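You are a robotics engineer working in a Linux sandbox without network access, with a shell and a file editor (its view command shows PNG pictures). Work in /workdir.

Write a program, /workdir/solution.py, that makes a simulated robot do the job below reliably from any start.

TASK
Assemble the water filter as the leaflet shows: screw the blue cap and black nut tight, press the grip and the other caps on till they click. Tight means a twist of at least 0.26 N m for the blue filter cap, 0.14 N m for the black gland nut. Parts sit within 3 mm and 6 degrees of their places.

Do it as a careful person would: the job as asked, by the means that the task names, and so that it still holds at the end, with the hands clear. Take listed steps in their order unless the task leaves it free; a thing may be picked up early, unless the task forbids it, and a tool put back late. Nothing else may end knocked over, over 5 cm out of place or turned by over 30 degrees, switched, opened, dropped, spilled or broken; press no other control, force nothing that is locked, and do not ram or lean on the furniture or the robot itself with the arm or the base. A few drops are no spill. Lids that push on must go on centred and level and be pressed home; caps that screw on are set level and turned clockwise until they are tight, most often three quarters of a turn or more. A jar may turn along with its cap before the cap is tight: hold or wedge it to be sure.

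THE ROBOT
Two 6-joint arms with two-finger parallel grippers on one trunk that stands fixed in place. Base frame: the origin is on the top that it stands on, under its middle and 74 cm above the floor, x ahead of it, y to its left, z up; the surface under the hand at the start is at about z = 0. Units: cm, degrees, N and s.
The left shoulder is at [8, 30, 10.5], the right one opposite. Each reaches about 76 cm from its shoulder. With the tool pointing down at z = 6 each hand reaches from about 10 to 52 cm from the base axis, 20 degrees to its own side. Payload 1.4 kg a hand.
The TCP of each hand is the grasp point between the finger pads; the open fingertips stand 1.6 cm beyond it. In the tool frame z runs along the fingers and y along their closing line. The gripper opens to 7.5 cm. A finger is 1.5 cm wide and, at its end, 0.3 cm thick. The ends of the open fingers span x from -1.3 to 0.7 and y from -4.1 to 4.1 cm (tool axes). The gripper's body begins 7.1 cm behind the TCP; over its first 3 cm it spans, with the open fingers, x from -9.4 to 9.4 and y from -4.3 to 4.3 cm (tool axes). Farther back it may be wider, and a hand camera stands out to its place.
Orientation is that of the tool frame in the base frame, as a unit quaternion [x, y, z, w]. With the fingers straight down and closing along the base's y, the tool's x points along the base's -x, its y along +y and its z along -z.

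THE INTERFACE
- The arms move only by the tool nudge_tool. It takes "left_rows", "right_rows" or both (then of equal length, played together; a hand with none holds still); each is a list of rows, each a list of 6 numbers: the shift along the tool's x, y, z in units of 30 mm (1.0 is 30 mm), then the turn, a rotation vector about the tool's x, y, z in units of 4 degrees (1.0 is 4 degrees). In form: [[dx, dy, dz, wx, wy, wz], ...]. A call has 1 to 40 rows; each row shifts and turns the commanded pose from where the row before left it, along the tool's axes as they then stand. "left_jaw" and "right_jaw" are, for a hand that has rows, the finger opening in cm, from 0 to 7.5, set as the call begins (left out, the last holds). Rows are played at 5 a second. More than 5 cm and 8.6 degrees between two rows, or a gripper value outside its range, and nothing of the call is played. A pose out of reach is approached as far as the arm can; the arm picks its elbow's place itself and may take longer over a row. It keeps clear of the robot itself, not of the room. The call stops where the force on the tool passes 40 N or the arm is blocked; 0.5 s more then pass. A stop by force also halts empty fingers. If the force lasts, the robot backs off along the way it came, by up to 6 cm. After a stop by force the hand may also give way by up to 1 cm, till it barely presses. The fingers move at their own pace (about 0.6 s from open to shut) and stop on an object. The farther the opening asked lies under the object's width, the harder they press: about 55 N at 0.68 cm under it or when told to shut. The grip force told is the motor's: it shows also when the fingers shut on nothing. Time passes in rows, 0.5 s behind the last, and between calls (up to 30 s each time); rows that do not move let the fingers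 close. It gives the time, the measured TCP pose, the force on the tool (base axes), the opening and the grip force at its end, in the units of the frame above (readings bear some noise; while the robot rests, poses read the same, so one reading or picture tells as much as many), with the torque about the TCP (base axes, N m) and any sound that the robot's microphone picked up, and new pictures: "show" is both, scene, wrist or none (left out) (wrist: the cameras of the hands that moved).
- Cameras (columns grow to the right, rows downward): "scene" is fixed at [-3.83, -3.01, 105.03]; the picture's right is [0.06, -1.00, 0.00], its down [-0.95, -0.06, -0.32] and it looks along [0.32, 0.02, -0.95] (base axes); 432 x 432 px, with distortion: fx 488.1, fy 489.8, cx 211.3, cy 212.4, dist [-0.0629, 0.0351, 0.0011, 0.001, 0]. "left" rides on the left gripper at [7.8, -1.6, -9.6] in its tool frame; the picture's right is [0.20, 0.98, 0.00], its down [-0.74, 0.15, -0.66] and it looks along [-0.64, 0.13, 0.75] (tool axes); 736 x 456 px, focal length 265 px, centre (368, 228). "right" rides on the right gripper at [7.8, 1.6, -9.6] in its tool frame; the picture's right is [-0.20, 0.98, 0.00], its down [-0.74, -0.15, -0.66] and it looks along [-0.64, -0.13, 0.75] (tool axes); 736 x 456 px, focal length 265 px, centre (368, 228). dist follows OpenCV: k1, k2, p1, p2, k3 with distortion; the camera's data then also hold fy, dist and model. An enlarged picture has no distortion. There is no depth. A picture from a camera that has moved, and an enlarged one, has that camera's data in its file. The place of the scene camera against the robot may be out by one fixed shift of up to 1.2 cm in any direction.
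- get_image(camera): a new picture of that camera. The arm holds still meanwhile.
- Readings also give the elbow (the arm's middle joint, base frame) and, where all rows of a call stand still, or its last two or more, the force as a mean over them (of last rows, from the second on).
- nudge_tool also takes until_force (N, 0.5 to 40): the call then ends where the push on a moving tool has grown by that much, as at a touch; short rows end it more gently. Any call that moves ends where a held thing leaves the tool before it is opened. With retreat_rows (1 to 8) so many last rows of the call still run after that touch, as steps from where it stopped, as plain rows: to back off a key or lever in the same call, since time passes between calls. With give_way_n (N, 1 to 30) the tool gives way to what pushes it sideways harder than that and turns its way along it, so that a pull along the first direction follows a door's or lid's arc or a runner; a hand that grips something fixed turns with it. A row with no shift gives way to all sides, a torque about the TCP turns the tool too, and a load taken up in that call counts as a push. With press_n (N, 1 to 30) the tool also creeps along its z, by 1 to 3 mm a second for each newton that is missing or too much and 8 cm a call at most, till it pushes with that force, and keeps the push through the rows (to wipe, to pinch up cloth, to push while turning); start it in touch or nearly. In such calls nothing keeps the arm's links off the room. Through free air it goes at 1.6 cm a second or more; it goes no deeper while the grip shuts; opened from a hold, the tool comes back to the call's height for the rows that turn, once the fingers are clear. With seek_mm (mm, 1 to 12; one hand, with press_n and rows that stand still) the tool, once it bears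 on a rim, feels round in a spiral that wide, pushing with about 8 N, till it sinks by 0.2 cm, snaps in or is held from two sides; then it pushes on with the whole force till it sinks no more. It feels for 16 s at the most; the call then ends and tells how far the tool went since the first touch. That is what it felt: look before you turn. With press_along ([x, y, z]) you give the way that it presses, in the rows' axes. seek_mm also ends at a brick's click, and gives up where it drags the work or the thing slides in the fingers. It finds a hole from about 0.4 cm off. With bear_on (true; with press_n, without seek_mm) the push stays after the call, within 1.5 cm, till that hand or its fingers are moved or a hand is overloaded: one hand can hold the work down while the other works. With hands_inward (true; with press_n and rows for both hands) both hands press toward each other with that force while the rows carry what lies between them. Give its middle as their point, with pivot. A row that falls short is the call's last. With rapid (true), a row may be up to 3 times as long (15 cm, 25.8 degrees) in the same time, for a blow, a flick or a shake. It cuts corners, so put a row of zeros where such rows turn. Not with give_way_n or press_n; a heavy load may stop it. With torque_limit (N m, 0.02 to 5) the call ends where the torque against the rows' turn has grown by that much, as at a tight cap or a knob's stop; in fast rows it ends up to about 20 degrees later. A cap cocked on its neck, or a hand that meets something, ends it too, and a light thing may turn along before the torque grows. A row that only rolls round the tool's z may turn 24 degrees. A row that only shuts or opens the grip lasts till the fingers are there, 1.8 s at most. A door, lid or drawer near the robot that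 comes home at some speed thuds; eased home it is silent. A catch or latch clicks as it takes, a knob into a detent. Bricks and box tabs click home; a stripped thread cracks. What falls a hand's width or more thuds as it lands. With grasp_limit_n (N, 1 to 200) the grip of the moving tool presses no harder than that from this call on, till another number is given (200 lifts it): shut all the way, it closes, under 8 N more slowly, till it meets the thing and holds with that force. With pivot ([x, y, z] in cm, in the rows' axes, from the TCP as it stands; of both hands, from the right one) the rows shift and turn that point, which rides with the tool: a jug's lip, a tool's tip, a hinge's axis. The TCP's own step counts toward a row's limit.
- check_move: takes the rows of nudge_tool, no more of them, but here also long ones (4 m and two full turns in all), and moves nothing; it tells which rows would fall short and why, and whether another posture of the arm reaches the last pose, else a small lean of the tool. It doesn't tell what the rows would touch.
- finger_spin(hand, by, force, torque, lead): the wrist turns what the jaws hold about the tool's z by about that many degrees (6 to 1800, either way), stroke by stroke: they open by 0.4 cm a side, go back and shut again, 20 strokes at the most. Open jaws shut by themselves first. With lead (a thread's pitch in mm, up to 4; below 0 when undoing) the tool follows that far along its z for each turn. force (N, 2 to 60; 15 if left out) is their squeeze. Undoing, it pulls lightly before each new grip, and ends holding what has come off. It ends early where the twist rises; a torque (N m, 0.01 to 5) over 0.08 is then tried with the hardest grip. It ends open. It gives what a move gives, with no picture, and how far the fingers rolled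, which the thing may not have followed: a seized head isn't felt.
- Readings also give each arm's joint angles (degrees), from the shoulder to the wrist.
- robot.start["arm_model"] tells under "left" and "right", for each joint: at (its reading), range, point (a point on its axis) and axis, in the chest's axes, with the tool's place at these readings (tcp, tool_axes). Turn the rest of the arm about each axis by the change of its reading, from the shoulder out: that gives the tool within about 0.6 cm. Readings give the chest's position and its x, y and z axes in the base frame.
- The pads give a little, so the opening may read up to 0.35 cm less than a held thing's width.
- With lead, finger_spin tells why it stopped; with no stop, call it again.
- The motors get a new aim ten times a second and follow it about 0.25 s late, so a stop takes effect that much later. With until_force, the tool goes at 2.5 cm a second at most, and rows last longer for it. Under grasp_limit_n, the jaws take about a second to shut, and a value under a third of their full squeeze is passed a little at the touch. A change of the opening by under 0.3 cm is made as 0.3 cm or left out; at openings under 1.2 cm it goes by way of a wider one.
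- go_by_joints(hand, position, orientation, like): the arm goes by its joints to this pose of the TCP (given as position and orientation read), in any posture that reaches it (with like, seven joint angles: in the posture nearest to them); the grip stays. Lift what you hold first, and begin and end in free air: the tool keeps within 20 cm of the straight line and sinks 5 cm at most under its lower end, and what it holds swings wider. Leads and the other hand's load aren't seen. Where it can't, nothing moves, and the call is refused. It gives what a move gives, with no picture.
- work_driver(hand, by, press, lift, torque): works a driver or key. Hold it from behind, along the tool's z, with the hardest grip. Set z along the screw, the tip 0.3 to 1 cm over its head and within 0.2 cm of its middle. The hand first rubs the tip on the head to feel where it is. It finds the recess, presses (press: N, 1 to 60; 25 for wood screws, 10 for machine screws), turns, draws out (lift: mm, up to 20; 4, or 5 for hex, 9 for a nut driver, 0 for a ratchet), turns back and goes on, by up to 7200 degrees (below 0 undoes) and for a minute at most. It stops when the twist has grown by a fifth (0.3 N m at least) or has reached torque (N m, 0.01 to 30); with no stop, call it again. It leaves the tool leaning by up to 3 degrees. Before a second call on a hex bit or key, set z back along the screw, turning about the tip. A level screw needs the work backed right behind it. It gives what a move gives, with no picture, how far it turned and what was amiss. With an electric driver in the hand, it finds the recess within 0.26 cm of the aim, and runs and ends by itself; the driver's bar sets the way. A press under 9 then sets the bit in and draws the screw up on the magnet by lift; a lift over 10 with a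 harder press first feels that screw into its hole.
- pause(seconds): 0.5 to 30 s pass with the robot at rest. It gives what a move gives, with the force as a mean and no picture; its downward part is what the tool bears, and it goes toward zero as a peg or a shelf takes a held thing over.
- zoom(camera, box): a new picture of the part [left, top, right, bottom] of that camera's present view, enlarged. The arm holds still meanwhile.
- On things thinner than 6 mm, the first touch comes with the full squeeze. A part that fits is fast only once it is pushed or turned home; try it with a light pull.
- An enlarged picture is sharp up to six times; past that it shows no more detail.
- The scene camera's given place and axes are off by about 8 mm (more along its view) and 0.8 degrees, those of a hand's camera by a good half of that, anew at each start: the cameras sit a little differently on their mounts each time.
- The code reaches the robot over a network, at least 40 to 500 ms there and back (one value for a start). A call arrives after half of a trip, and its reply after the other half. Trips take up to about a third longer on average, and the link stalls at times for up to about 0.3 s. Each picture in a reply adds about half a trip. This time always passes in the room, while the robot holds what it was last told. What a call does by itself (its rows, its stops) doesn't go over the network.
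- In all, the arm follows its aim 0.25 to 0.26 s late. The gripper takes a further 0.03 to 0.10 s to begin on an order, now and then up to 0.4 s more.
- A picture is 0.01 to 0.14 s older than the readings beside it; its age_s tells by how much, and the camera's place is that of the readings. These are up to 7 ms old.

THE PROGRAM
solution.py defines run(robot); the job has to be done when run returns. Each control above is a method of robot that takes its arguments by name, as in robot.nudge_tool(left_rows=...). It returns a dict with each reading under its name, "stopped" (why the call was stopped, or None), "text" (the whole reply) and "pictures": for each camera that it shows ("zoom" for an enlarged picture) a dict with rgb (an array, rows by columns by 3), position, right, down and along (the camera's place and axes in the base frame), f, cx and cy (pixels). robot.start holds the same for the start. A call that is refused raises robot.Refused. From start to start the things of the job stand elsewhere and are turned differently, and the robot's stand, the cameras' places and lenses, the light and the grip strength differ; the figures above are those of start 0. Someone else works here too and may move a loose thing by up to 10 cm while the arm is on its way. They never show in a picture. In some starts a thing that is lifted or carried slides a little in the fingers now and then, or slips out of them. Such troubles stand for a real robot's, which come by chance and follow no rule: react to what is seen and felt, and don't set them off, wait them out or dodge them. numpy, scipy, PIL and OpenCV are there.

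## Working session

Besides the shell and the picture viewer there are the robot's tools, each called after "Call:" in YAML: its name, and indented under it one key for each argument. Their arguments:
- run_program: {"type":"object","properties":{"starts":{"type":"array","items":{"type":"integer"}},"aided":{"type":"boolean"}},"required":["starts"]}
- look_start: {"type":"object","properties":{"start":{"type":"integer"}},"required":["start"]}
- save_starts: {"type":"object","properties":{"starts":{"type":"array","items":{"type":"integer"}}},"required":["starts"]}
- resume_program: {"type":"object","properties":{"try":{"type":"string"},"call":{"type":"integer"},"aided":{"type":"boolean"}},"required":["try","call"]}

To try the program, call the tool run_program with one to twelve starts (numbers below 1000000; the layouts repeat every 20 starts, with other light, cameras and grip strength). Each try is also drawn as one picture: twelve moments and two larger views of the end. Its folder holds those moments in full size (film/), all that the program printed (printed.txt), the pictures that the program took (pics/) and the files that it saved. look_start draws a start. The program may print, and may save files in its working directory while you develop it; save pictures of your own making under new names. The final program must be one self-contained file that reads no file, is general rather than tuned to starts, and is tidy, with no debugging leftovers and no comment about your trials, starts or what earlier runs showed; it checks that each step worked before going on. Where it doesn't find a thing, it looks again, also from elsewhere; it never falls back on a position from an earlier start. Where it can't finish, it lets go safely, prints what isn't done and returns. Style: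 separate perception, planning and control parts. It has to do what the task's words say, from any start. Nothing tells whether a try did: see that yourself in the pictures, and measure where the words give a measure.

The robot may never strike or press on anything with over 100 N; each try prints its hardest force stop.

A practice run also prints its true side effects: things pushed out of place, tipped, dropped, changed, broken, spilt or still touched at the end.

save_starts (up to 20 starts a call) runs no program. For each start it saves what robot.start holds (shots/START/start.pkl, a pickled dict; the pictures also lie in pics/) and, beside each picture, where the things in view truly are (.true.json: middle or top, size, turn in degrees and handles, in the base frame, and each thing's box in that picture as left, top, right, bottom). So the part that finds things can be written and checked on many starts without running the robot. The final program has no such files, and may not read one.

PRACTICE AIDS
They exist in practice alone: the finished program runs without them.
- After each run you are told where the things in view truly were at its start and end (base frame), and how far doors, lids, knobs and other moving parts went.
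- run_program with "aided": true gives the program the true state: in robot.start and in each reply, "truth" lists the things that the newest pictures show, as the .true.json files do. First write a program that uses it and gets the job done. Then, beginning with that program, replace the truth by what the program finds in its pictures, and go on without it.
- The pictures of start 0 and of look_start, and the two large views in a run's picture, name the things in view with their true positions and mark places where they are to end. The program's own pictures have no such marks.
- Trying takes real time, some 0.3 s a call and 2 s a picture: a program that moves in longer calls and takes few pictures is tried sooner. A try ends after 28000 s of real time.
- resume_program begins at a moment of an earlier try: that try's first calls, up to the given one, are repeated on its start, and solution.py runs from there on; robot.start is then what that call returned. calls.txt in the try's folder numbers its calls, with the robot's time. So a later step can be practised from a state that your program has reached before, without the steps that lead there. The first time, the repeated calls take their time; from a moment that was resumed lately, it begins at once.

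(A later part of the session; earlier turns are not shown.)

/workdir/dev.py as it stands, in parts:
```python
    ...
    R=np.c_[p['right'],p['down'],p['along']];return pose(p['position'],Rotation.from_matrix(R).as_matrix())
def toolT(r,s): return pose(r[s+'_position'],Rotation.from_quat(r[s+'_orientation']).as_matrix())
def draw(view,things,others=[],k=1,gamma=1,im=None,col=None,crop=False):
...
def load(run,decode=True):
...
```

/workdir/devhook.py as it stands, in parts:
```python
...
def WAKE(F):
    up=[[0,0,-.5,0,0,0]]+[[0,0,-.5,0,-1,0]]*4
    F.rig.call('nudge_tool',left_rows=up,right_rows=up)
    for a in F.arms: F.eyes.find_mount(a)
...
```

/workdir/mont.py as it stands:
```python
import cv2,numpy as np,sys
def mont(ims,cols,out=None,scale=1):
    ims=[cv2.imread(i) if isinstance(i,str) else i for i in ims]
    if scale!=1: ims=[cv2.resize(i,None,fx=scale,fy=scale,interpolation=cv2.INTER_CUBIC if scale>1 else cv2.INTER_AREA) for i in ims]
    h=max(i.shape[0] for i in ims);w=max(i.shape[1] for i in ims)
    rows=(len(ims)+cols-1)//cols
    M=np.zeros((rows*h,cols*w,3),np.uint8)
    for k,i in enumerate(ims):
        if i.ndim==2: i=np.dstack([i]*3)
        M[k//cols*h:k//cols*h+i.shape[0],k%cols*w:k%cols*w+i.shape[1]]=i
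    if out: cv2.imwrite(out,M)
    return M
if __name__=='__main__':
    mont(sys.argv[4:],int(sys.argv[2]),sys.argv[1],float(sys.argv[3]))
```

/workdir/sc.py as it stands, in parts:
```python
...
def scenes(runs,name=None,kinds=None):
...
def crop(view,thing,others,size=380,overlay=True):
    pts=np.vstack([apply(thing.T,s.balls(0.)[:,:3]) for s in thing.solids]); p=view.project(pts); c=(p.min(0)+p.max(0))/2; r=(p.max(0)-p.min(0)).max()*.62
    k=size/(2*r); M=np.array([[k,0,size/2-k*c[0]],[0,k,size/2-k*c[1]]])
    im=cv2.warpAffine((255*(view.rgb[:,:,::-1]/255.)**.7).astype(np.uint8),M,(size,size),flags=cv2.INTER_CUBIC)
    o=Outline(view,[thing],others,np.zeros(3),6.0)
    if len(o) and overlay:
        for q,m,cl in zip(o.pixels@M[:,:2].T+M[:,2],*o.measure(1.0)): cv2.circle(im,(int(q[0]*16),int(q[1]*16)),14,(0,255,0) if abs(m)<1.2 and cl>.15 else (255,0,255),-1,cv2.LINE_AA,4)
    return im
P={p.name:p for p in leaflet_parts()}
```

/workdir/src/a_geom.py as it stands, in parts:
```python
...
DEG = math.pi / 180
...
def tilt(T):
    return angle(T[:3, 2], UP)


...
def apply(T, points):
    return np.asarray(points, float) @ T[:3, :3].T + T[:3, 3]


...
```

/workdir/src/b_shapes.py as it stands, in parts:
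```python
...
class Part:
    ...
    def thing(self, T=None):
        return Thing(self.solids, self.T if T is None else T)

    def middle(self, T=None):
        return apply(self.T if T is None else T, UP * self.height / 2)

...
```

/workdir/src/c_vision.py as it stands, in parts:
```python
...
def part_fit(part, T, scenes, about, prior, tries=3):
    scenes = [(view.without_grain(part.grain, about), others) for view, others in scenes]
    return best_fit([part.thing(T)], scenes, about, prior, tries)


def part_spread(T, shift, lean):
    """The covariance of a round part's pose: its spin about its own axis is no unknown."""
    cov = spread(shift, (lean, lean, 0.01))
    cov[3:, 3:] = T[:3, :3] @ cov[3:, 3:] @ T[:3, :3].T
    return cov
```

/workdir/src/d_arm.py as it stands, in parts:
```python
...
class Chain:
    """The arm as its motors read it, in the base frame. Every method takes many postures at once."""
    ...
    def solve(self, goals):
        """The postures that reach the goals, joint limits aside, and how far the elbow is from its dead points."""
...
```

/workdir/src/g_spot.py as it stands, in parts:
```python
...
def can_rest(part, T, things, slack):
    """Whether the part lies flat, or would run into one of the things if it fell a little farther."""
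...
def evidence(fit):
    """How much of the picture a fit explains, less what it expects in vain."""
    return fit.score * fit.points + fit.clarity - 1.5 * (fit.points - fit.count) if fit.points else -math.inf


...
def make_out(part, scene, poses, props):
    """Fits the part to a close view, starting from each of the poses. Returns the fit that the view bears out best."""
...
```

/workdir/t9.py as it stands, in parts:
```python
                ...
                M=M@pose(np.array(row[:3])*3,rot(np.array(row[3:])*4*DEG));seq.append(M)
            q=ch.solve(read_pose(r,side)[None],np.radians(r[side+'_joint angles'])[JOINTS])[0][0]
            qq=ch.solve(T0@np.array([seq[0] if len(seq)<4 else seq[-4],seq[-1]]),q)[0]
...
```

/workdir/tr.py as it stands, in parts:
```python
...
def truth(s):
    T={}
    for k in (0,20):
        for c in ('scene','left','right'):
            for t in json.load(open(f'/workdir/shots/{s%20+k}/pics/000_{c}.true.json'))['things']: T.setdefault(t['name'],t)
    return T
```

```bash
cd /workdir; cat > q1.py <<'EOF'
import sys
from dev import *
run=sys.argv[1]; a,b=int(sys.argv[2]),int(sys.argv[3])
L=load(run,False)
ch={s:Chain(L[0][2],s) for s in('left','right')}
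print(np.degrees(ch['left'].limits).T)
for i in range(a,min(b,len(L))):
    n,kw,r=L[i]
    if not isinstance(r,dict): print(i,n,r); continue
    if n!='nudge_tool': print(i,n); continue
    for s in('left','right'):
        if s+'_rows' in kw:
            q=ch[s].solve(toolT(r,s)[None])[0][0]
            print(i,s,len(kw[s+'_rows']),r['time'],'joints',r[s+'_joint angles'],'ik',np.degrees(q).round(0),'pos',r[s+'_position'],r[s+'_force'])
            t=r['text']; 
            if len(sys.argv)>4: print('     ',t[:int(sys.argv[4])].replace('\n',' | '))
EOF
python q1.py 023_start216 485 512 330
```

```text
[[-148.  -88.    2.  -88.    2. -118.]
 [ 173.  118.  175.   88.  178.  118.]]
485 right 2 730.3 joints [35.6, 13.5, 0.0, 83.4, 72.9, 95.5, 50.6] ik [36. 13. 83. 73. 96. 50.] pos [33.2, -8.32, 14.79] [-0.2, -0.3, -2.2]
      time: 730.3 | left_position: [34.49, 29.97, 24.04] | left_orientation: [0.002, 0.953, -0.008, 0.303] | left_force: [0.8, 0.2, -0.1] | left_torque: [-0.02, 0.02, 0.02] | left_finger_gap: 4.86 | left_finger_force: 0.0 | left_joint angles: [-0.6, -15.0, 0.0, 95.0, 64.8, 88.8, -0.4] | left_elbow: [1.11, 29.9, 36.0] | right_position: [33.2, -8.32, 14.
486 zoom
487 right 24 737.1 joints [72.9, 47.7, 0.0, 45.9, 61.4, 91.8, -57.6] ik [ 73.  48.  46.  61.  92. -58.] pos [26.0, 20.69, 10.04] [-2.3, -6.8, -2.2]
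      time: 737.1 | left_position: [34.49, 29.98, 24.04] | left_orientation: [0.002, 0.953, -0.007, 0.303] | left_force: [-1.4, 0.8, 0.9] | left_torque: [-0.05, 0.11, -0.09] | left_finger_gap: 4.86 | left_finger_force: 0.2 | left_joint angles: [-0.6, -15.0, 0.0, 95.0, 64.8, 88.8, -0.5] | left_elbow: [1.11, 29.9, 36.0] | right_position: [26.0, 20.69, 10
488 right 27 743.7 joints [72.2, 54.9, 0.0, 37.3, 72.5, 115.3, 113.7] ik [ 72.  55.  37.  73. 115. 114.] pos [26.57, 22.64, 7.9] [0.0, -2.0, 0.7]
      time: 743.7 | left_position: [34.49, 29.99, 24.04] | left_orientation: [0.003, 0.953, -0.007, 0.303] | left_force: [1.1, -0.6, 0.5] | left_torque: [0.02, -0.02, 0.0] | left_finger_gap: 4.86 | left_finger_force: 0.0 | left_joint angles: [-0.6, -15.1, 0.0, 95.0, 64.8, 88.8, -0.6] | left_elbow: [1.11, 29.9, 36.0] | right_position: [26.57, 22.64, 7.9
489 right 3 744.9 joints [72.1, 54.5, 0.0, 38.9, 71.5, 115.4, 113.4] ik [ 72.  54.  39.  72. 115. 113.] pos [26.54, 22.52, 7.52] [1.0, 6.9, 1.5]
      time: 744.9 | left_position: [34.49, 29.99, 24.04] | left_orientation: [0.003, 0.953, -0.007, 0.303] | left_force: [0.8, 0.7, -0.4] | left_mean force: [0.08, 0.32, -0.1] | left_torque: [0.02, -0.02, -0.07] | left_finger_gap: 4.86 | left_finger_force: 0.0 | left_joint angles: [-0.6, -15.0, 0.0, 95.0, 64.8, 88.8, -0.6] | left_elbow: [1.11, 29.9, 36
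490 get_image
491 zoom
492 right 4 747.1 joints [72.1, 54.5, 0.0, 38.9, 71.5, 115.4, 113.4] ik [ 72.  54.  39.  71. 115. 113.] pos [26.54, 22.51, 7.52] [1.8, 6.5, 1.2]
      time: 747.1 | left_position: [34.49, 29.99, 24.04] | left_orientation: [0.003, 0.953, -0.007, 0.303] | left_force: [0.0, 0.4, -0.1] | left_torque: [0.03, -0.04, -0.04] | left_finger_gap: 4.86 | left_finger_force: 0.0 | left_joint angles: [-0.6, -15.0, 0.0, 95.0, 64.8, 88.8, -0.6] | left_elbow: [1.11, 29.9, 36.0] | right_position: [26.54, 22.51, 7
493 zoom
494 right 26 752.7 joints [71.7, 50.2, 0.0, 45.1, 61.1, 97.2, -34.9] ik [ 72.  50.  45.  61.  97. -35.] pos [27.13, 19.22, 8.09] [-2.0, -4.9, -1.5]
      time: 752.7 | left_position: [34.49, 29.99, 24.04] | left_orientation: [0.003, 0.953, -0.008, 0.303] | left_force: [-0.2, -0.2, 0.0] | left_torque: [0.0, 0.0, -0.03] | left_finger_gap: 4.86 | left_finger_force: 0.0 | left_joint angles: [-0.6, -15.0, 0.0, 95.0, 64.8, 88.8, -0.5] | left_elbow: [1.11, 29.9, 36.0] | right_position: [27.13, 19.22, 8.0
495 right 7 755.1 joints [71.9, 50.6, 0.0, 47.1, 59.2, 92.5, -65.8] ik [ 72.  51.  47.  59.  93. -66.] pos [27.6, 20.99, 7.3] [2.6, 7.7, 2.2]
      time: 755.1 | left_position: [34.49, 29.99, 24.04] | left_orientation: [0.003, 0.953, -0.008, 0.303] | left_force: [0.4, 0.7, -0.3] | left_torque: [-0.01, 0.04, 0.02] | left_finger_gap: 4.86 | left_finger_force: 0.0 | left_joint angles: [-0.6, -15.1, 0.0, 95.0, 64.8, 88.8, -0.5] | left_elbow: [1.11, 29.9, 36.0] | right_position: [27.6, 20.99, 7.3
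496 get_image
497 zoom
498 right 4 757.6 joints [71.9, 50.5, 0.0, 47.2, 59.2, 92.5, -65.8] ik [ 72.  51.  47.  59.  93. -66.] pos [27.59, 20.99, 7.3] [2.9, 6.1, 0.6]
      time: 757.6 | left_position: [34.49, 29.99, 24.04] | left_orientation: [0.003, 0.953, -0.008, 0.303] | left_force: [1.4, 0.5, 0.3] | left_torque: [0.03, 0.01, 0.03] | left_finger_gap: 4.86 | left_finger_force: 0.0 | left_joint angles: [-0.6, -15.1, 0.0, 95.0, 64.8, 88.8, -0.5] | left_elbow: [1.11, 29.9, 36.0] | right_position: [27.59, 20.99, 7.3]
499 zoom
500 right 4 758.7 joints [71.9, 50.5, 0.0, 47.2, 59.2, 92.5, -65.8] ik [ 72.  51.  47.  59.  93. -66.] pos [27.59, 20.98, 7.31] [1.3, 5.2, -0.1]
      time: 758.7 | left_position: [34.49, 29.99, 24.04] | left_orientation: [0.003, 0.953, -0.008, 0.303] | left_force: [0.1, 0.2, 0.6] | left_torque: [0.04, 0.0, -0.01] | left_finger_gap: 4.86 | left_finger_force: 0.1 | left_joint angles: [-0.6, -15.1, 0.0, 95.0, 64.8, 88.8, -0.5] | left_elbow: [1.11, 29.9, 36.0] | right_position: [27.59, 20.98, 7.31
501 zoom
502 right 4 759.8 joints [71.9, 50.5, 0.0, 47.2, 59.2, 92.5, -65.8] ik [ 72.  51.  47.  59.  93. -66.] pos [27.59, 20.98, 7.31] [1.2, 6.0, 0.7]
      time: 759.8 | left_position: [34.49, 29.99, 24.04] | left_orientation: [0.003, 0.953, -0.008, 0.303] | left_force: [0.1, -0.4, 0.8] | left_torque: [0.0, 0.03, 0.0] | left_finger_gap: 4.86 | left_finger_force: 0.0 | left_joint angles: [-0.6, -15.1, 0.0, 95.0, 64.8, 88.8, -0.5] | left_elbow: [1.11, 29.9, 36.0] | right_position: [27.59, 20.98, 7.31]
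503 right 8 760.6 joints [71.9, 50.5, 0.0, 47.2, 59.2, 92.5, -65.8] ik [ 72.  51.  47.  59.  93. -66.] pos [27.59, 20.98, 7.31] [1.3, 4.9, 0.8]
      time: 760.6 | left_position: [34.49, 29.99, 24.04] | left_orientation: [0.003, 0.953, -0.008, 0.303] | left_force: [-0.1, -0.4, 0.4] | left_torque: [0.04, -0.01, 0.03] | left_finger_gap: 4.86 | left_finger_force: 0.0 | left_joint angles: [-0.6, -15.1, 0.0, 95.0, 64.8, 88.8, -0.5] | left_elbow: [1.11, 29.9, 36.0] | right_position: [27.59, 20.98, 7
504 right 8 761.6 joints [72.1, 50.6, 0.0, 47.1, 58.6, 92.2, -66.1] ik [ 72.  51.  47.  59.  92. -66.] pos [27.48, 21.3, 7.36] [1.1, 2.6, 0.7]
      time: 761.6 | left_position: [34.49, 29.99, 24.04] | left_orientation: [0.003, 0.953, -0.008, 0.303] | left_force: [0.2, 0.6, -1.4] | left_torque: [-0.01, -0.01, -0.03] | left_finger_gap: 4.86 | left_finger_force: 0.1 | left_joint angles: [-0.6, -15.1, 0.0, 95.0, 64.8, 88.8, -0.5] | left_elbow: [1.11, 29.9, 36.0] | right_position: [27.48, 21.3, 7
505 right 7 762.3 joints [72.1, 50.6, 0.0, 47.1, 58.6, 92.2, -66.1] ik [ 72.  51.  47.  59.  92. -66.] pos [27.48, 21.3, 7.36] [0.4, 2.8, 1.4]
      time: 762.3 | left_position: [34.49, 29.99, 24.04] | left_orientation: [0.003, 0.953, -0.008, 0.303] | left_force: [0.0, 0.8, -0.7] | left_torque: [0.03, 0.0, -0.01] | left_finger_gap: 4.86 | left_finger_force: 0.1 | left_joint angles: [-0.6, -15.1, 0.0, 95.0, 64.8, 88.8, -0.5] | left_elbow: [1.11, 29.9, 36.0] | right_position: [27.48, 21.3, 7.36
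506 right 7 763.1 joints [72.2, 50.6, 0.0, 47.2, 58.6, 92.3, -66.1] ik [ 72.  51.  47.  59.  92. -66.] pos [27.37, 21.34, 7.32] [0.7, 3.5, 2.3]
      time: 763.1 | left_position: [34.49, 29.99, 24.04] | left_orientation: [0.003, 0.953, -0.008, 0.303] | left_force: [0.4, 0.3, 1.3] | left_torque: [-0.02, 0.01, 0.01] | left_finger_gap: 4.86 | left_finger_force: 0.0 | left_joint angles: [-0.6, -15.1, 0.0, 95.0, 64.8, 88.8, -0.5] | left_elbow: [1.11, 29.9, 36.0] | right_position: [27.37, 21.34, 7.3
507 right 6 765.3 joints [72.2, 50.6, 0.0, 47.7, 58.2, 92.0, -66.1] ik [ 72.  51.  48.  58.  92. -66.] pos [27.3, 21.39, 7.11] [2.4, 5.4, 0.8]
      time: 765.3 | left_position: [34.49, 29.99, 24.04] | left_orientation: [0.003, 0.953, -0.008, 0.303] | left_force: [0.1, 0.4, -0.3] | left_mean force: [-0.1, 0.25, -0.01] | left_torque: [0.02, -0.02, 0.01] | left_finger_gap: 4.86 | left_finger_force: 0.0 | left_joint angles: [-0.6, -15.1, 0.0, 95.0, 64.8, 88.8, -0.5] | left_elbow: [1.11, 29.9, 36
508 right 3 766.9 joints [72.2, 50.7, 0.0, 47.4, 58.4, 91.9, -66.1] ik [ 72.  51.  47.  59.  92. -66.] pos [27.32, 21.35, 7.07] [0.7, -0.9, -1.1]
      time: 766.9 | left_position: [34.49, 29.99, 24.04] | left_orientation: [0.003, 0.953, -0.008, 0.303] | left_force: [0.2, 0.4, -0.2] | left_mean force: [-0.13, -0.18, -0.3] | left_torque: [-0.01, 0.04, -0.02] | left_finger_gap: 4.86 | left_finger_force: 0.2 | left_joint angles: [-0.6, -15.1, 0.0, 95.0, 64.8, 88.8, -0.5] | left_elbow: [1.11, 29.9, 
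509 right 2 767.7 joints [72.2, 50.7, 0.0, 47.4, 58.4, 91.9, -66.1] ik [ 72.  51.  47.  59.  92. -66.] pos [27.32, 21.36, 7.08] [0.6, -0.5, -1.6]
      time: 767.7 | left_position: [34.49, 29.99, 24.04] | left_orientation: [0.003, 0.953, -0.008, 0.303] | left_force: [0.6, -0.1, -0.8] | left_torque: [0.0, 0.02, -0.01] | left_finger_gap: 4.86 | left_finger_force: 0.1 | left_joint angles: [-0.6, -15.1, 0.0, 95.0, 64.8, 88.8, -0.5] | left_elbow: [1.11, 29.9, 36.0] | right_position: [27.32, 21.36, 7.
510 right 4 768.9 joints [72.2, 50.7, 0.0, 47.4, 58.4, 91.9, -66.1] ik [ 72.  51.  47.  59.  92. -66.] pos [27.32, 21.36, 7.09] [0.4, -0.1, -0.9]
      time: 768.9 | left_position: [34.49, 29.99, 24.04] | left_orientation: [0.003, 0.953, -0.008, 0.303] | left_force: [-0.2, 0.0, 1.1] | left_torque: [-0.03, 0.02, 0.01] | left_finger_gap: 4.86 | left_finger_force: 0.1 | left_joint angles: [-0.6, -15.1, 0.0, 95.0, 64.8, 88.8, -0.5] | left_elbow: [1.11, 29.9, 36.0] | right_position: [27.32, 21.36, 7.
511 right 4 770.1 joints [72.2, 50.7, 0.0, 47.4, 58.4, 91.9, -66.1] ik [ 72.  51.  47.  58.  92. -66.] pos [27.32, 21.37, 7.1] [0.9, 0.6, -1.5]
      time: 770.1 | left_position: [34.49, 29.99, 24.04] | left_orientation: [0.003, 0.953, -0.008, 0.303] | left_force: [0.0, -0.3, 0.5] | left_torque: [-0.04, 0.01, 0.03] | left_finger_gap: 4.86 | left_finger_force: 0.1 | left_joint angles: [-0.6, -15.1, 0.0, 95.0, 64.8, 88.8, -0.5] | left_elbow: [1.11, 29.9, 36.0] | right_position: [27.32, 21.37, 7.
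```

```bash
cd /workdir; sed -n 160,166p runs/023_start210/dbg.txt; python q1.py 023_start210 126 157 260
```

```text
[126 177s 14m] SAVE blue cap
[126 177s 14m] PLAN blue cap right -10.0 2.79
[130 190s 14m]     locate right [ 0.09 -0.26  0.11] [-0.07 -0.17  0.19] sup 0.83 111 sc 1.24
[131 190s 14m]     examine blue cap [-0. -0. -0.] [-0.01  0.01 -0.02] sup 0.61 147 sc 0.7
[131 190s 14m]    made out [ -9.98 -25.07   2.95] 128.61
[131 190s 14m]    looks 0.98 0.01 False
[131 190s 14m] PLAN blue cap left -110.0 1.26
[[-148.  -88.    2.  -88.    2. -118.]
 [ 173.  118.  175.   88.  178.  118.]]
126 zoom
127 left 12 183.9 joints [0.5, -14.3, 0.0, 94.2, 64.6, 90.0, -0.1] ik [  0. -14.  94.  65.  90.  -0.] pos [34.94, 29.77, 24.15] [-3.0, 0.3, -3.8]
      time: 183.9 | left_position: [34.94, 29.77, 24.15] | left_orientation: [0.005, 0.952, -0.001, 0.305] | left_force: [-3.0, 0.3, -3.8] | left_torque: [0.0, -0.08, -0.05] | left_finger_gap: 7.5 | left_finger_force: 0.0 | left_joint angles: [0.5, -14.3, 0.0, 94.2, 64.6, 90.0, -
128 right 17 188.6 joints [-71.4, -25.5, 0.0, 135.9, 68.9, 70.2, 14.5] ik [-72. -25. 136.  69.  70.  14.] pos [16.06, -38.98, 8.68] [0.1, -0.2, 2.1]
      time: 188.6 | left_position: [34.95, 29.76, 24.18] | left_orientation: [0.005, 0.952, -0.001, 0.305] | left_force: [-1.0, 0.6, -2.5] | left_torque: [0.0, -0.05, -0.03] | left_finger_gap: 7.5 | left_finger_force: 0.0 | left_joint angles: [0.5, -14.3, 0.0, 94.2, 64.6, 90.0, -
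129 right 3 190.3 joints [-71.3, -25.6, 0.0, 135.9, 69.0, 69.6, 15.5] ik [-71. -26. 136.  69.  70.  15.] pos [16.25, -38.84, 8.8] [0.2, 0.7, 1.8]
      time: 190.3 | left_position: [34.95, 29.76, 24.18] | left_orientation: [0.005, 0.952, -0.001, 0.305] | left_force: [-0.9, 0.6, -1.3] | left_mean force: [-1.48, 0.5, -1.73] | left_torque: [-0.01, 0.0, -0.02] | left_finger_gap: 7.5 | left_finger_force: 0.1 | left_joint angles: 
130 get_image
131 zoom
132 right 13 204.3 joints [0.5, -15.1, 0.0, 95.8, 64.7, 90.4, 0.3] ik [  0. -15.  96.  65.  90.   0.] pos [34.35, -29.86, 23.61] [-2.0, -0.1, -1.6]
      time: 204.3 | left_position: [34.96, 29.76, 24.2] | left_orientation: [0.005, 0.952, -0.001, 0.305] | left_force: [-0.2, 0.7, -0.4] | left_torque: [0.01, -0.05, -0.05] | left_finger_gap: 7.5 | left_finger_force: 0.0 | left_joint angles: [0.5, -14.3, 0.0, 94.1, 64.6, 90.0, -
133 left 22 209.0 joints [66.1, 42.1, 0.0, 56.3, 35.1, 86.3, -59.7] ik [ 66.  42.  56.  35.  86. -60.] pos [33.16, -24.58, 14.12] [3.7, -5.1, 2.1]
      time: 209.0 | left_position: [33.16, -24.58, 14.12] | left_orientation: [0.823, 0.407, -0.052, 0.392] | left_force: [3.7, -5.1, 2.1] | left_torque: [-0.27, 0.09, 0.02] | left_finger_gap: 7.5 | left_finger_force: 0.1 | left_joint angles: [66.1, 42.1, 0.0, 56.3, 35.1, 86.3, -
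134 left 1 210.0 joints [65.7, 40.7, 0.0, 55.5, 39.2, 85.7, -60.1] ik [ 66.  41.  56.  39.  86. -60.] pos [32.84, -23.35, 14.93] [0.2, 3.4, -5.3]
      time: 210.0 | left_position: [32.84, -23.35, 14.93] | left_orientation: [0.83, 0.408, -0.053, 0.376] | left_force: [0.2, 3.4, -5.3] | left_torque: [-0.15, 0.1, 0.03] | left_finger_gap: 7.48 | left_finger_force: 0.1 | left_joint angles: [65.7, 40.7, 0.0, 55.5, 39.2, 85.7, -6
135 left 1 210.9 joints [65.6, 39.3, 0.0, 53.8, 43.8, 85.8, -60.4] ik [ 66.  39.  54.  44.  86. -60.] pos [32.56, -22.21, 16.42] [1.5, 0.7, -5.8]
      time: 210.9 | left_position: [32.56, -22.21, 16.42] | left_orientation: [0.834, 0.41, -0.051, 0.366] | left_force: [1.5, 0.7, -5.8] | left_torque: [-0.11, 0.1, 0.01] | left_finger_gap: 7.48 | left_finger_force: 0.0 | left_joint angles: [65.6, 39.3, 0.0, 53.8, 43.8, 85.8, -6
136 right 6 220.2 joints [-0.1, -15.0, 0.0, 94.8, 64.1, 89.5, 1.2] ik [ -0. -15.  95.  64.  90.   1.] pos [34.8, -29.86, 24.23] [-2.0, -0.7, -2.9]
      time: 220.2 | left_position: [32.52, -22.97, 17.27] | left_orientation: [0.83, 0.4, -0.057, 0.383] | left_force: [0.4, -1.9, -0.8] | left_torque: [0.07, 0.02, 0.08] | left_finger_gap: 7.5 | left_finger_force: 0.2 | left_joint angles: [65.7, 39.1, 0.0, 53.6, 41.9, 85.0, -60.
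137 left 25 225.8 joints [65.3, 47.1, 0.0, 51.4, 33.8, 86.1, 83.2] ik [65. 47. 52. 34. 86. 83.] pos [27.62, -30.1, 14.42] [-2.0, 13.0, -3.8]
      time: 225.8 | left_position: [27.62, -30.1, 14.42] | left_orientation: [-0.129, 0.905, -0.397, 0.081] | left_force: [-2.0, 13.0, -3.8] | left_torque: [-0.37, 0.18, 0.23] | left_finger_gap: 7.46 | left_finger_force: 0.2 | left_joint angles: [65.3, 47.1, 0.0, 51.4, 33.8, 86.1
138 right 1 235.3 joints [-0.3, -15.0, 0.0, 94.8, 66.2, 94.1, -1.3] ik [ -0. -15.  95.  66.  94.  -1.] pos [33.96, -31.46, 23.88] [-3.4, -7.4, 0.1]
      time: 235.3 | left_position: [27.4, -29.92, 14.17] | left_orientation: [-0.128, 0.908, -0.391, 0.075] | left_force: [0.6, 9.7, -1.8] | left_torque: [-0.56, 0.13, 0.38] | left_finger_gap: 7.46 | left_finger_force: 0.1 | left_joint angles: [65.3, 47.2, 0.0, 51.3, 34.7, 85.7, 
139 right 1 236.8 joints [-0.3, -15.0, 0.0, 94.8, 66.2, 94.1, -1.3] ik [ -0. -15.  95.  66.  94.  -1.] pos [33.96, -31.46, 23.89] [-2.9, -7.3, 0.0]
      time: 236.8 | left_position: [27.4, -29.92, 14.18] | left_orientation: [-0.128, 0.908, -0.392, 0.075] | left_force: [2.1, 8.0, -1.1] | left_torque: [-0.57, 0.21, 0.39] | left_finger_gap: 7.46 | left_finger_force: 0.1 | left_joint angles: [65.3, 47.2, 0.0, 51.3, 34.7, 85.7, 
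140 right 1 244.8 joints [-0.3, -15.0, 0.0, 94.8, 66.2, 94.1, -1.3] ik [ -0. -15.  95.  66.  94.  -1.] pos [33.98, -31.46, 23.91] [-3.5, -6.9, 1.2]
      time: 244.8 | left_position: [27.42, -29.93, 14.19] | left_orientation: [-0.128, 0.908, -0.392, 0.075] | left_force: [1.3, 7.9, 1.0] | left_torque: [-0.56, 0.1, 0.39] | left_finger_gap: 7.46 | left_finger_force: 0.1 | left_joint angles: [65.3, 47.2, 0.0, 51.3, 34.7, 85.7, 8
141 left 4 246.1 joints [70.6, 50.1, 0.0, 51.6, 30.8, 82.7, 92.1] ik [71. 50. 51. 31. 83. 92.] pos [21.36, -33.3, 12.69] [2.0, -4.2, 1.9]
      time: 246.1 | left_position: [21.36, -33.3, 12.69] | left_orientation: [-0.145, 0.902, -0.406, 0.003] | left_force: [2.0, -4.2, 1.9] | left_torque: [0.05, -0.01, -0.03] | left_finger_gap: 7.5 | left_finger_force: 0.1 | left_joint angles: [70.6, 50.1, 0.0, 51.6, 30.8, 82.7, 
142 left 31 259.2 joints [65.3, 44.0, 0.0, 51.7, 40.8, 88.5, -59.2] ik [ 65.  44.  52.  41.  89. -59.] pos [34.17, -23.42, 13.99] [2.9, 0.3, 3.1]
      time: 259.2 | left_position: [34.17, -23.42, 13.99] | left_orientation: [0.824, 0.427, -0.032, 0.37] | left_force: [2.9, 0.3, 3.1] | left_torque: [0.15, 0.32, -0.03] | left_finger_gap: 7.46 | left_finger_force: 0.0 | left_joint angles: [65.3, 44.0, 0.0, 51.7, 40.8, 88.5, -5
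143 left 1 260.4 joints [65.2, 43.0, 0.0, 50.5, 44.7, 86.8, -58.3] ik [ 65.  43.  51.  44.  87. -58.] pos [33.44, -22.59, 14.71] [7.7, -7.7, 0.7]
      time: 260.4 | left_position: [33.44, -22.59, 14.71] | left_orientation: [0.827, 0.433, -0.047, 0.355] | left_force: [7.7, -7.7, 0.7] | left_torque: [-0.07, 0.09, 0.0] | left_finger_gap: 7.48 | left_finger_force: 0.0 | left_joint angles: [65.2, 43.0, 0.0, 50.5, 44.7, 86.8, -
144 left 1 261.3 joints [65.0, 41.8, 0.0, 48.7, 48.8, 86.2, -58.1] ik [ 65.  42.  48.  49.  86. -58.] pos [32.96, -21.65, 16.06] [0.0, 6.4, -5.9]
      time: 261.3 | left_position: [32.96, -21.65, 16.06] | left_orientation: [0.83, 0.436, -0.052, 0.344] | left_force: [0.0, 6.4, -5.9] | left_torque: [-0.06, 0.07, 0.08] | left_finger_gap: 7.48 | left_finger_force: 0.0 | left_joint angles: [65.0, 41.8, 0.0, 48.7, 48.8, 86.2, -
145 left 1 262.2 joints [64.9, 41.0, 0.0, 46.1, 52.9, 86.1, -57.9] ik [ 65.  41.  46.  53.  86. -58.] pos [32.64, -20.8, 17.62] [2.5, 1.4, -6.5]
      time: 262.2 | left_position: [32.64, -20.8, 17.62] | left_orientation: [0.83, 0.439, -0.053, 0.34] | left_force: [2.5, 1.4, -6.5] | left_torque: [-0.14, 0.12, 0.04] | left_finger_gap: 7.48 | left_finger_force: 0.0 | left_joint angles: [64.9, 41.0, 0.0, 46.1, 52.9, 86.1, -57
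146 right 1 271.1 joints [-0.4, -15.4, 0.0, 95.2, 66.2, 93.2, -2.5] ik [ -0. -15.  95.  66.  93.  -3.] pos [33.79, -31.32, 23.86] [-2.8, -8.1, 3.1]
      time: 271.1 | left_position: [33.1, -20.36, 17.83] | left_orientation: [0.825, 0.449, -0.047, 0.34] | left_force: [3.5, 6.1, -4.3] | left_torque: [-0.77, 0.25, -0.05] | left_finger_gap: 7.48 | left_finger_force: 0.1 | left_joint angles: [64.6, 40.8, 0.0, 46.0, 53.1, 87.0, -
147 left 22 275.3 joints [58.7, 53.8, 0.0, 35.3, 44.3, 83.1, 44.8] ik [59. 54. 35. 44. 83. 45.] pos [34.18, -26.2, 14.04] [-2.7, 11.0, -1.9]
      time: 275.3 | left_position: [34.18, -26.2, 14.04] | left_orientation: [0.135, 0.907, -0.344, 0.201] | left_force: [-2.7, 11.0, -1.9] | left_torque: [-0.42, 0.07, 0.0] | left_finger_gap: 7.47 | left_finger_force: 0.0 | left_joint angles: [58.7, 53.8, 0.0, 35.3, 44.3, 83.1, 
148 left 23 286.2 joints [58.6, 53.2, 0.0, 41.3, 36.6, 76.8, -31.7] ik [ 59.  53.  41.  36.  77. -32.] pos [37.87, -25.25, 11.69] [-0.8, 4.4, -2.0]
      time: 286.2 | left_position: [37.87, -25.25, 11.69] | left_orientation: [0.675, 0.604, -0.197, 0.376] | left_force: [-0.8, 4.4, -2.0] | left_torque: [-0.23, 0.06, 0.04] | left_finger_gap: 7.48 | left_finger_force: 0.0 | left_joint angles: [58.6, 53.2, 0.0, 41.3, 36.6, 76.8,
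149 left 23 298.3 joints [59.7, 48.2, 0.0, 46.9, 32.6, 83.0, 80.0] ik [60. 48. 47. 33. 83. 80.] pos [33.2, -29.0, 17.05] [6.4, 14.1, 4.3]
      time: 298.3 | left_position: [33.2, -29.0, 17.05] | left_orientation: [-0.131, 0.886, -0.432, 0.101] | left_force: [6.4, 14.1, 4.3] | left_torque: [-1.04, 0.45, -0.12] | left_finger_gap: 7.46 | left_finger_force: 0.0 | left_joint angles: [59.7, 48.2, 0.0, 46.9, 32.6, 83.0, 
150 right 6 308.9 joints [-4.0, -16.8, 0.0, 93.9, 65.9, 93.5, -1.9] ik [ -4. -17.  94.  66.  93.  -2.] pos [33.7, -33.08, 25.3] [-5.5, -13.5, -1.4]
      time: 308.9 | left_position: [34.57, -29.7, 18.42] | left_orientation: [-0.153, 0.867, -0.458, 0.122] | left_force: [11.9, 8.8, 6.1] | left_torque: [-0.9, 0.53, -0.07] | left_finger_gap: 7.48 | left_finger_force: 0.1 | left_joint angles: [59.5, 48.2, 0.0, 46.7, 28.7, 85.3, 
151 left 25 311.2 joints [47.8, 55.0, 0.0, 20.3, 44.5, 73.7, 46.3] ik [48. 54. 22. 43. 74. 46.] pos [43.11, -22.45, 23.83] [-3.7, 2.9, 0.2]
      time: 311.2 | left_position: [43.11, -22.45, 23.83] | left_orientation: [0.082, 0.855, -0.447, 0.249] | left_force: [-3.7, 2.9, 0.2] | left_torque: [-0.01, -0.02, 0.04] | left_finger_gap: 7.5 | left_finger_force: 0.1 | left_joint angles: [47.8, 55.0, 0.0, 20.3, 44.5, 73.7, 
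152 right 2 321.2 joints [-0.5, -14.3, 0.0, 94.1, 64.1, 88.7, -0.1] ik [ -0. -14.  94.  64.  89.  -0.] pos [35.11, -29.87, 24.29] [-0.1, -0.1, 0.2]
      time: 321.2 | left_position: [43.17, -22.49, 23.99] | left_orientation: [0.083, 0.854, -0.449, 0.25] | left_force: [-2.6, 4.0, -1.9] | left_torque: [-0.02, -0.03, 0.04] | left_finger_gap: 7.5 | left_finger_force: 0.1 | left_joint angles: [47.8, 55.2, 0.0, 19.8, 44.5, 73.7, 
153 left 9 322.9 joints [58.1, 53.0, 0.0, 36.1, 39.1, 80.6, 72.7] ik [58. 53. 36. 39. 81. 73.] pos [34.49, -28.67, 17.46] [7.5, 13.3, 3.7]
      time: 322.9 | left_position: [34.49, -28.67, 17.46] | left_orientation: [-0.079, 0.894, -0.426, 0.114] | left_force: [7.5, 13.3, 3.7] | left_torque: [-1.03, 0.48, -0.18] | left_finger_gap: 7.44 | left_finger_force: 0.1 | left_joint angles: [58.1, 53.0, 0.0, 36.1, 39.1, 80.6
154 right 2 331.4 joints [-0.8, -14.4, 0.0, 94.6, 69.4, 97.3, -2.7] ik [ -1. -14.  95.  69.  97.  -3.] pos [32.79, -32.71, 23.37] [-3.2, -13.1, 0.2]
      time: 331.4 | left_position: [34.41, -28.68, 17.4] | left_orientation: [-0.079, 0.894, -0.426, 0.114] | left_force: [5.8, 13.0, 3.5] | left_torque: [-1.13, 0.45, -0.23] | left_finger_gap: 7.42 | left_finger_force: 0.1 | left_joint angles: [58.1, 53.0, 0.0, 36.1, 39.2, 80.6,
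155 right 2 338.2 joints [-0.9, -14.5, 0.0, 94.6, 69.4, 97.3, -2.8] ik [ -1. -15.  95.  69.  97.  -3.] pos [32.77, -32.74, 23.37] [-3.9, -11.9, -1.5]
      time: 338.2 | left_position: [34.38, -28.7, 17.36] | left_orientation: [-0.079, 0.894, -0.426, 0.114] | left_force: [5.7, 13.7, 3.8] | left_torque: [-0.97, 0.47, -0.17] | left_finger_gap: 7.44 | left_finger_force: 0.1 | left_joint angles: [58.1, 53.1, 0.0, 36.1, 39.2, 80.6,
156 right 2 346.4 joints [-0.9, -14.5, 0.0, 94.6, 69.4, 97.3, -2.8] ik [ -1. -15.  95.  69.  97.  -3.] pos [32.75, -32.76, 23.36] [-5.0, -12.1, -2.7]
      time: 346.4 | left_position: [34.37, -28.71, 17.35] | left_orientation: [-0.079, 0.894, -0.426, 0.114] | left_force: [6.6, 12.2, 2.3] | left_torque: [-0.98, 0.44, -0.19] | left_finger_gap: 7.44 | left_finger_force: 0.0 | left_joint angles: [58.2, 53.1, 0.0, 36.1, 39.2, 80.6
```

```bash
cd /workdir; ls runs/023_start210/dbg | head -40; grep -n -B3 -A1 "FOUND blue" runs/023_start210/dbg.txt; cat mont.py; python - <<'EOF'
from sc import *
ims=[]
for run,n,kind,nm,T,S in scenes('023_start210','blue cap'):
    v,o=S[0]; ims+= [crop(v,P[nm].thing(T),o,450),crop(v,P[nm].thing(T),o,450,False)]; print(n,kind,P[nm].middle(T),tilt(T)/DEG,v.eye)
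mont(ims,4,'v/a.jpg')
EOF
```

```text
0003_mount0.jpg
0003_mount1.jpg
0005_mount0.jpg
0005_mount1.jpg
0010_locate0.jpg
0011_locate0.jpg
0013_locate0.jpg
0015_leaflet0.jpg
0015_leaflet1.jpg
0015_locate0.jpg
0016_locate0.jpg
0017_examine0.jpg
0018_examine0.jpg
0019_examine0.jpg
0020_examine0.jpg
0021_examine0.jpg
0022_examine0.jpg
0023_examine0.jpg
0024_locate0.jpg
0025_examine0.jpg
0028_locate0.jpg
0029_examine0.jpg
0036_inhand0.jpg
0038_locate0.jpg
0040_locate0.jpg
0043_square0.jpg
0044_compare0.jpg
0044_compare1.jpg
0044_square0.jpg
0047_square0.jpg
0048_compare0.jpg
0048_compare1.jpg
0048_square0.jpg
0050_square0.jpg
0051_compare0.jpg
0051_compare1.jpg
0051_square0.jpg
0053_square0.jpg
0054_compare0.jpg
0054_compare1.jpg
37-[25 18s 3m]     examine blue cap [0.01 0.02 0.03] [ 0.   -0.01 -0.  ] sup 0.87 154 sc 0.85
38-[25 18s 3m]    made out [-10.44 -25.65   3.87] 18.21
39-[25 18s 3m]    looks 0.99 0.01 False
40:[25 18s 3m] FOUND blue cap [-10.44 -25.65   3.87] 18.21
41-[25 18s 3m] SAVE cartridge
import cv2,numpy as np,sys
def mont(ims,cols,out=None,scale=1):
    ims=[cv2.imread(i) if isinstance(i,str) else i for i in ims]
    if scale!=1: ims=[cv2.resize(i,None,fx=scale,fy=scale,interpolation=cv2.INTER_CUBIC if scale>1 else cv2.INTER_AREA) for i in ims]
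    h=max(i.shape[0] for i in ims);w=max(i.shape[1] for i in ims)
    rows=(len(ims)+cols-1)//cols
    M=np.zeros((rows*h,cols*w,3),np.uint8)
    for k,i in enumerate(ims):
        if i.ndim==2: i=np.dstack([i]*3)
        M[k//cols*h:k//cols*h+i.shape[0],k%cols*w:k%cols*w+i.shape[1]]=i
    if out: cv2.imwrite(out,M)
    return M
if __name__=='__main__':
    mont(sys.argv[4:],int(sys.argv[2]),sys.argv[1],float(sys.argv[3]))
17 examine [17.76 -3.04  4.21] 51.09583145518981 [-4.06 19.22 30.25]
25 examine [-10.44 -25.65   3.87] 18.208654580498344 [  0.95 -10.32  29.81]
131 examine [ -9.98 -25.07   2.95] 128.6133477151589 [-12.89 -19.91  18.5 ]
```

View /workdir/v/a.jpg

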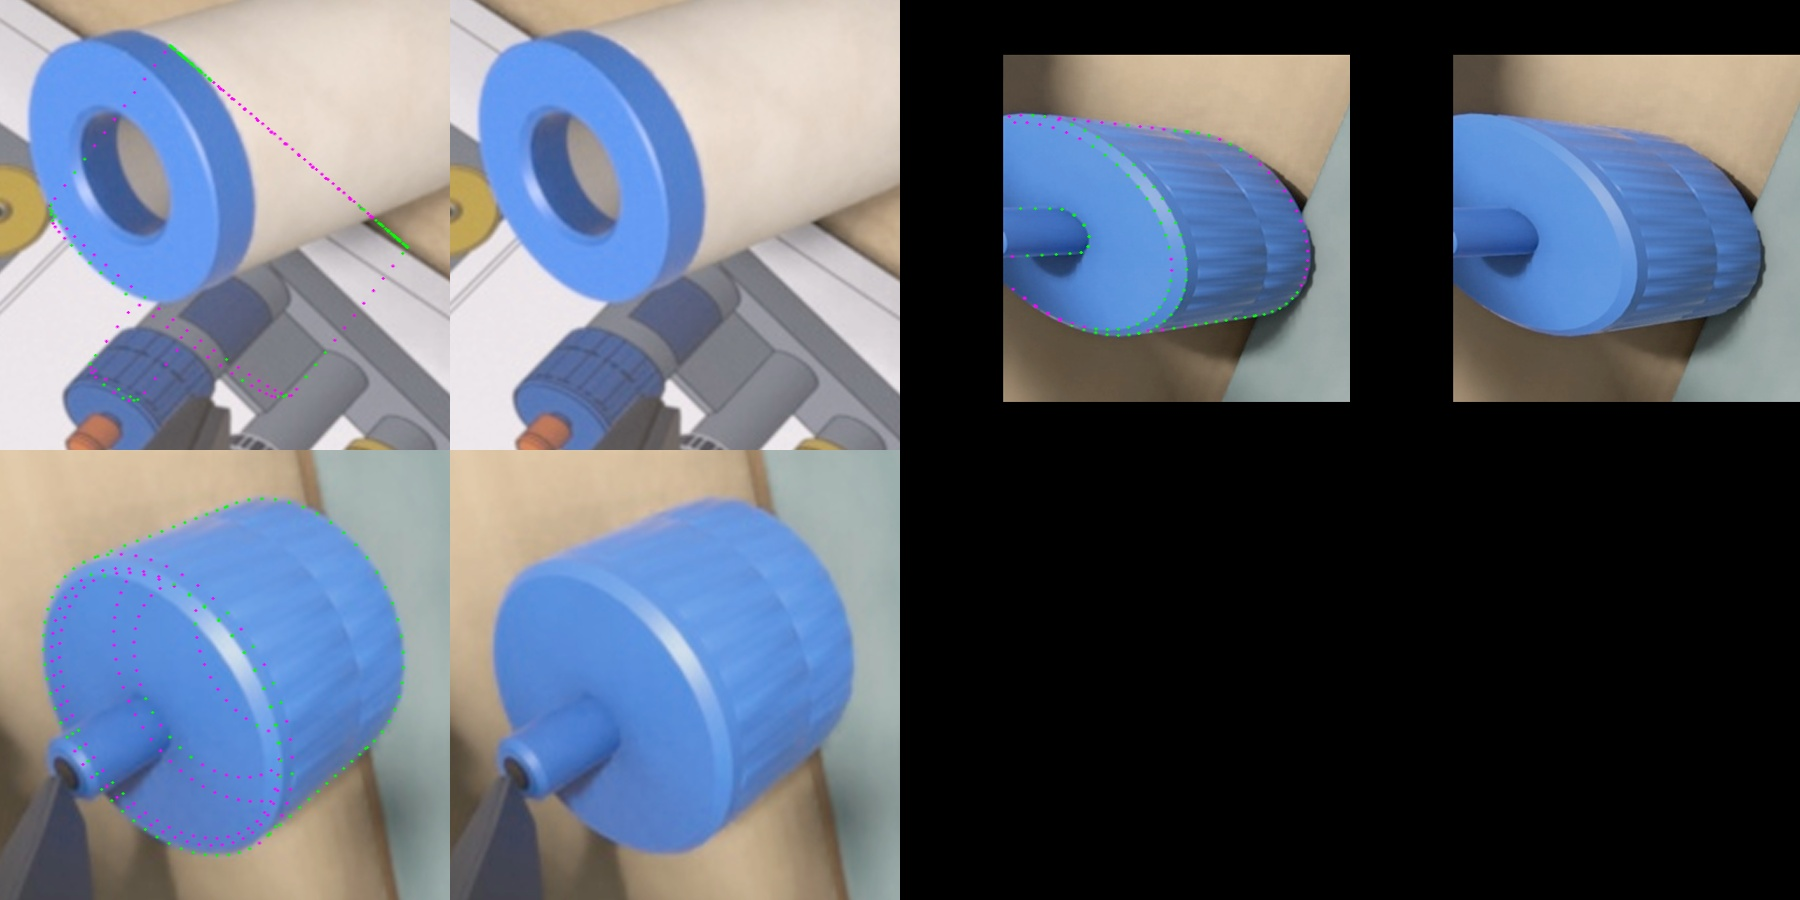

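```bash
cd /workdir; export OMP_NUM_THREADS=1 OPENBLAS_NUM_THREADS=1; cat t18.py | head -60; cat tr.py; python - <<'EOF'
from sc import *
import src.g_spot as S_
from src.g_spot import *
S_.LOG=lambda *a:None
prev=None
for run,n,kind,nm,T,S in scenes('023_start210','blue cap'):
    if n==25: prev=T
    if n==131:
        part=P[nm]; v,o=S[0]
        things=[t for t in o if len(t.solids)!=5]
        print([len(t.solids) for t in o])
        for k in range(3):
            f=part_fit(part,prev,[(v,o)],part.middle(prev),part_spread(prev,.5,6),4)
            print(part.middle(f.T),tilt(f.T)/DEG,f.score,f.support,evidence(f),apply(f.T,part.corners)[:,2].min(),can_rest(part,f.T,things,.6)); prev=f.T
        f=make_out(part,(v,o),[(prev,0)],things); print(part.middle(f.T),tilt(f.T)/DEG,f.score,f.support,evidence(f),can_rest(part,f.T,things,.6))
        f=make_out(part,(v,o),[(T,0)],things); print(part.middle(f.T),tilt(f.T)/DEG,f.score,f.support,evidence(f),can_rest(part,f.T,things,.6))
EOF
```

```text
from sv import *
import sys
LOOSE=['cartridge','blue cap','orange cap','strainer','yellow cap','black nut','red grip']
stands=[p.thing() for p in P.values() if p.stand]
import builtins
LAST=[0]
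builtins.TRACE=lambda fits:LAST.__setitem__(0,' '.join(f'{tilt(f.T)/DEG:.0f}:{w:.0f}({f.points},{f.count},{f.score:.2f},{f.clarity:.0f})' for w,f,_ in fits))
k=int(sys.argv[1]); ims=[]
for r in RUNS[k::2]:
    TP,lf=true_parts(r); A=balanced(r); S=[s for s in A if s[0]=='survey']
    lf=leaflet_fit([(s[2],s[3]+[BOARD,BODY]) for s in S[:4]]).T
    ground=[BOARD,TABLE.at(S[0][1]),LEAFLET.at(lf)]; known=ground+[BODY]+stands; props=[BOARD,LEAFLET.at(lf),BODY]+stands
    for tag,base,v,o,side,balls in A:
        if tag=='survey' or tag not in TP: continue
        p=P[tag]; c,tl=TP[tag]; t=time.time()
        w=v.without_grain(.25,c); G=open_ground(w,ground,[BODY]+stands+o)
        px=[q for q in patches(w,p,G) if norm(np.cross(c-w.eye,w.rays(q)))<math.hypot(p.radius,p.height/2)]
        if not px: print(r[-3:],tag,'NOPATCH'); continue
        poses=rest_poses(p,w,px[0],known)
        if not poses: print(r[-3:],tag,'NOPOSE'); continue
        fit,level=make_out(p,(v,known+o),poses,props); e=p.middle(fit.T)-c; tt=tilt(fit.T)/DEG
        bad=norm(e)>1.2 or abs(tt-tl)>7
        print(r[-3:],f'{tag:11s}',len(poses),'err',e,'tilt',round(tt),round(tl),'sup',round(fit.support,2),'sc',round(fit.score,2),fit.points,f'{time.time()-t:.1f}s',LAST[0],'BAD'*bad)
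        if bad:
            im=crop(v,p.thing(fit.T),known+o,300); cv2.putText(im,f'{r[-3:]} {tag} {tt:.0f}/{tl}',(3,15),0,.5,(0,0,255),1); ims.append(im)
if ims: mont(ims,6,f'v/{"ab"[k]}.png')
import json,os
def truth(s):
    T={}
    for k in (0,20):
        for c in ('scene','left','right'):
            for t in json.load(open(f'/workdir/shots/{s%20+k}/pics/000_{c}.true.json'))['things']: T.setdefault(t['name'],t)
    return T
[1, 1, 1, 11, 5, 1, 1, 1, 1, 1, 2, 1, 2, 1, 1, 5, 5]
[-11.51 -25.     4.33] 44.45020627512422 0.8297276120534208 0.6126126126126126 160.98573671284555 0.10548803461025136 False
[-11.74 -25.02   4.24] 53.99153710790866 1.193674651357006 0.8950969213226908 416.8830826355872 0.07788090175587126 False
[-11.74 -25.03   4.23] 53.98018888950217 1.1939665868411782 0.8973774230330671 419.16622873500637 0.06610591262591559 False
[-11.74 -25.05   4.17] 53.97556257886754 1.199773143897426 0.8912529550827422 396.87565779312814 False
[ -9.98 -25.08   2.95] 128.6095244436506 0.6860590806114824 0.6245387453874537 102.98785752908958 True
```

```bash
cd /workdir; ls runs/023_start210/film; python - <<'EOF'
from sc import *
L=load('023_start210')
ims=[L[i][2]['pictures'][k]['rgb'][:,:,::-1] for i in (24,130,131) for k in L[i][2]['pictures']]
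for i in range(100,127):
    if L[i][0]=='get_image': print(i,L[i][1])
import tr
t=tr.truth(210); print([ (n,v) for n,v in t.items() if 'blue' in n])
mont(ims,2,'v/a.jpg')
for run,n,kind,nm,T,S in scenes('023_start210','blue cap'):
    if n==131: print([t.T[:3,3] for t in S[0][1][-2:]], S[0][1][-1].T)
    if n==25: print(T)
EOF
```

```text
00_0s.png
01_18s.png
02_43s.png
03_61s.png
04_83s.png
05_107s.png
06_132s.png
07_168s.png
08_204s.png
09_259s.png
10_338s.png
11_381s.png
105 {'camera': 'right'}
107 {'camera': 'left'}
[('blue filter cap', {'name': 'blue filter cap', 'centre': [18.5, -36.6, 3.8], 'size': [5.9, 5.9, 6.2], 'yaw': -167.0, 'tilt': 18, 'foot_top_z': [-0.2, 7.9], 'box': [240, 316, 268, 345]})]
[[ -0.84   0.45  -0.31  -9.47]
 [ -0.47  -0.88  -0.   -25.64]
 [ -0.28   0.14   0.95   0.94]
 [  0.     0.     0.     1.  ]]
[array([ 5.75, 40.79, 24.03]), array([-11.11, -25.94,   8.63])] [[ -0.01   0.95   0.31 -11.11]
 [  0.98  -0.05   0.18 -25.94]
 [  0.19   0.31  -0.93   8.63]
 [  0.     0.     0.     1.  ]]
```

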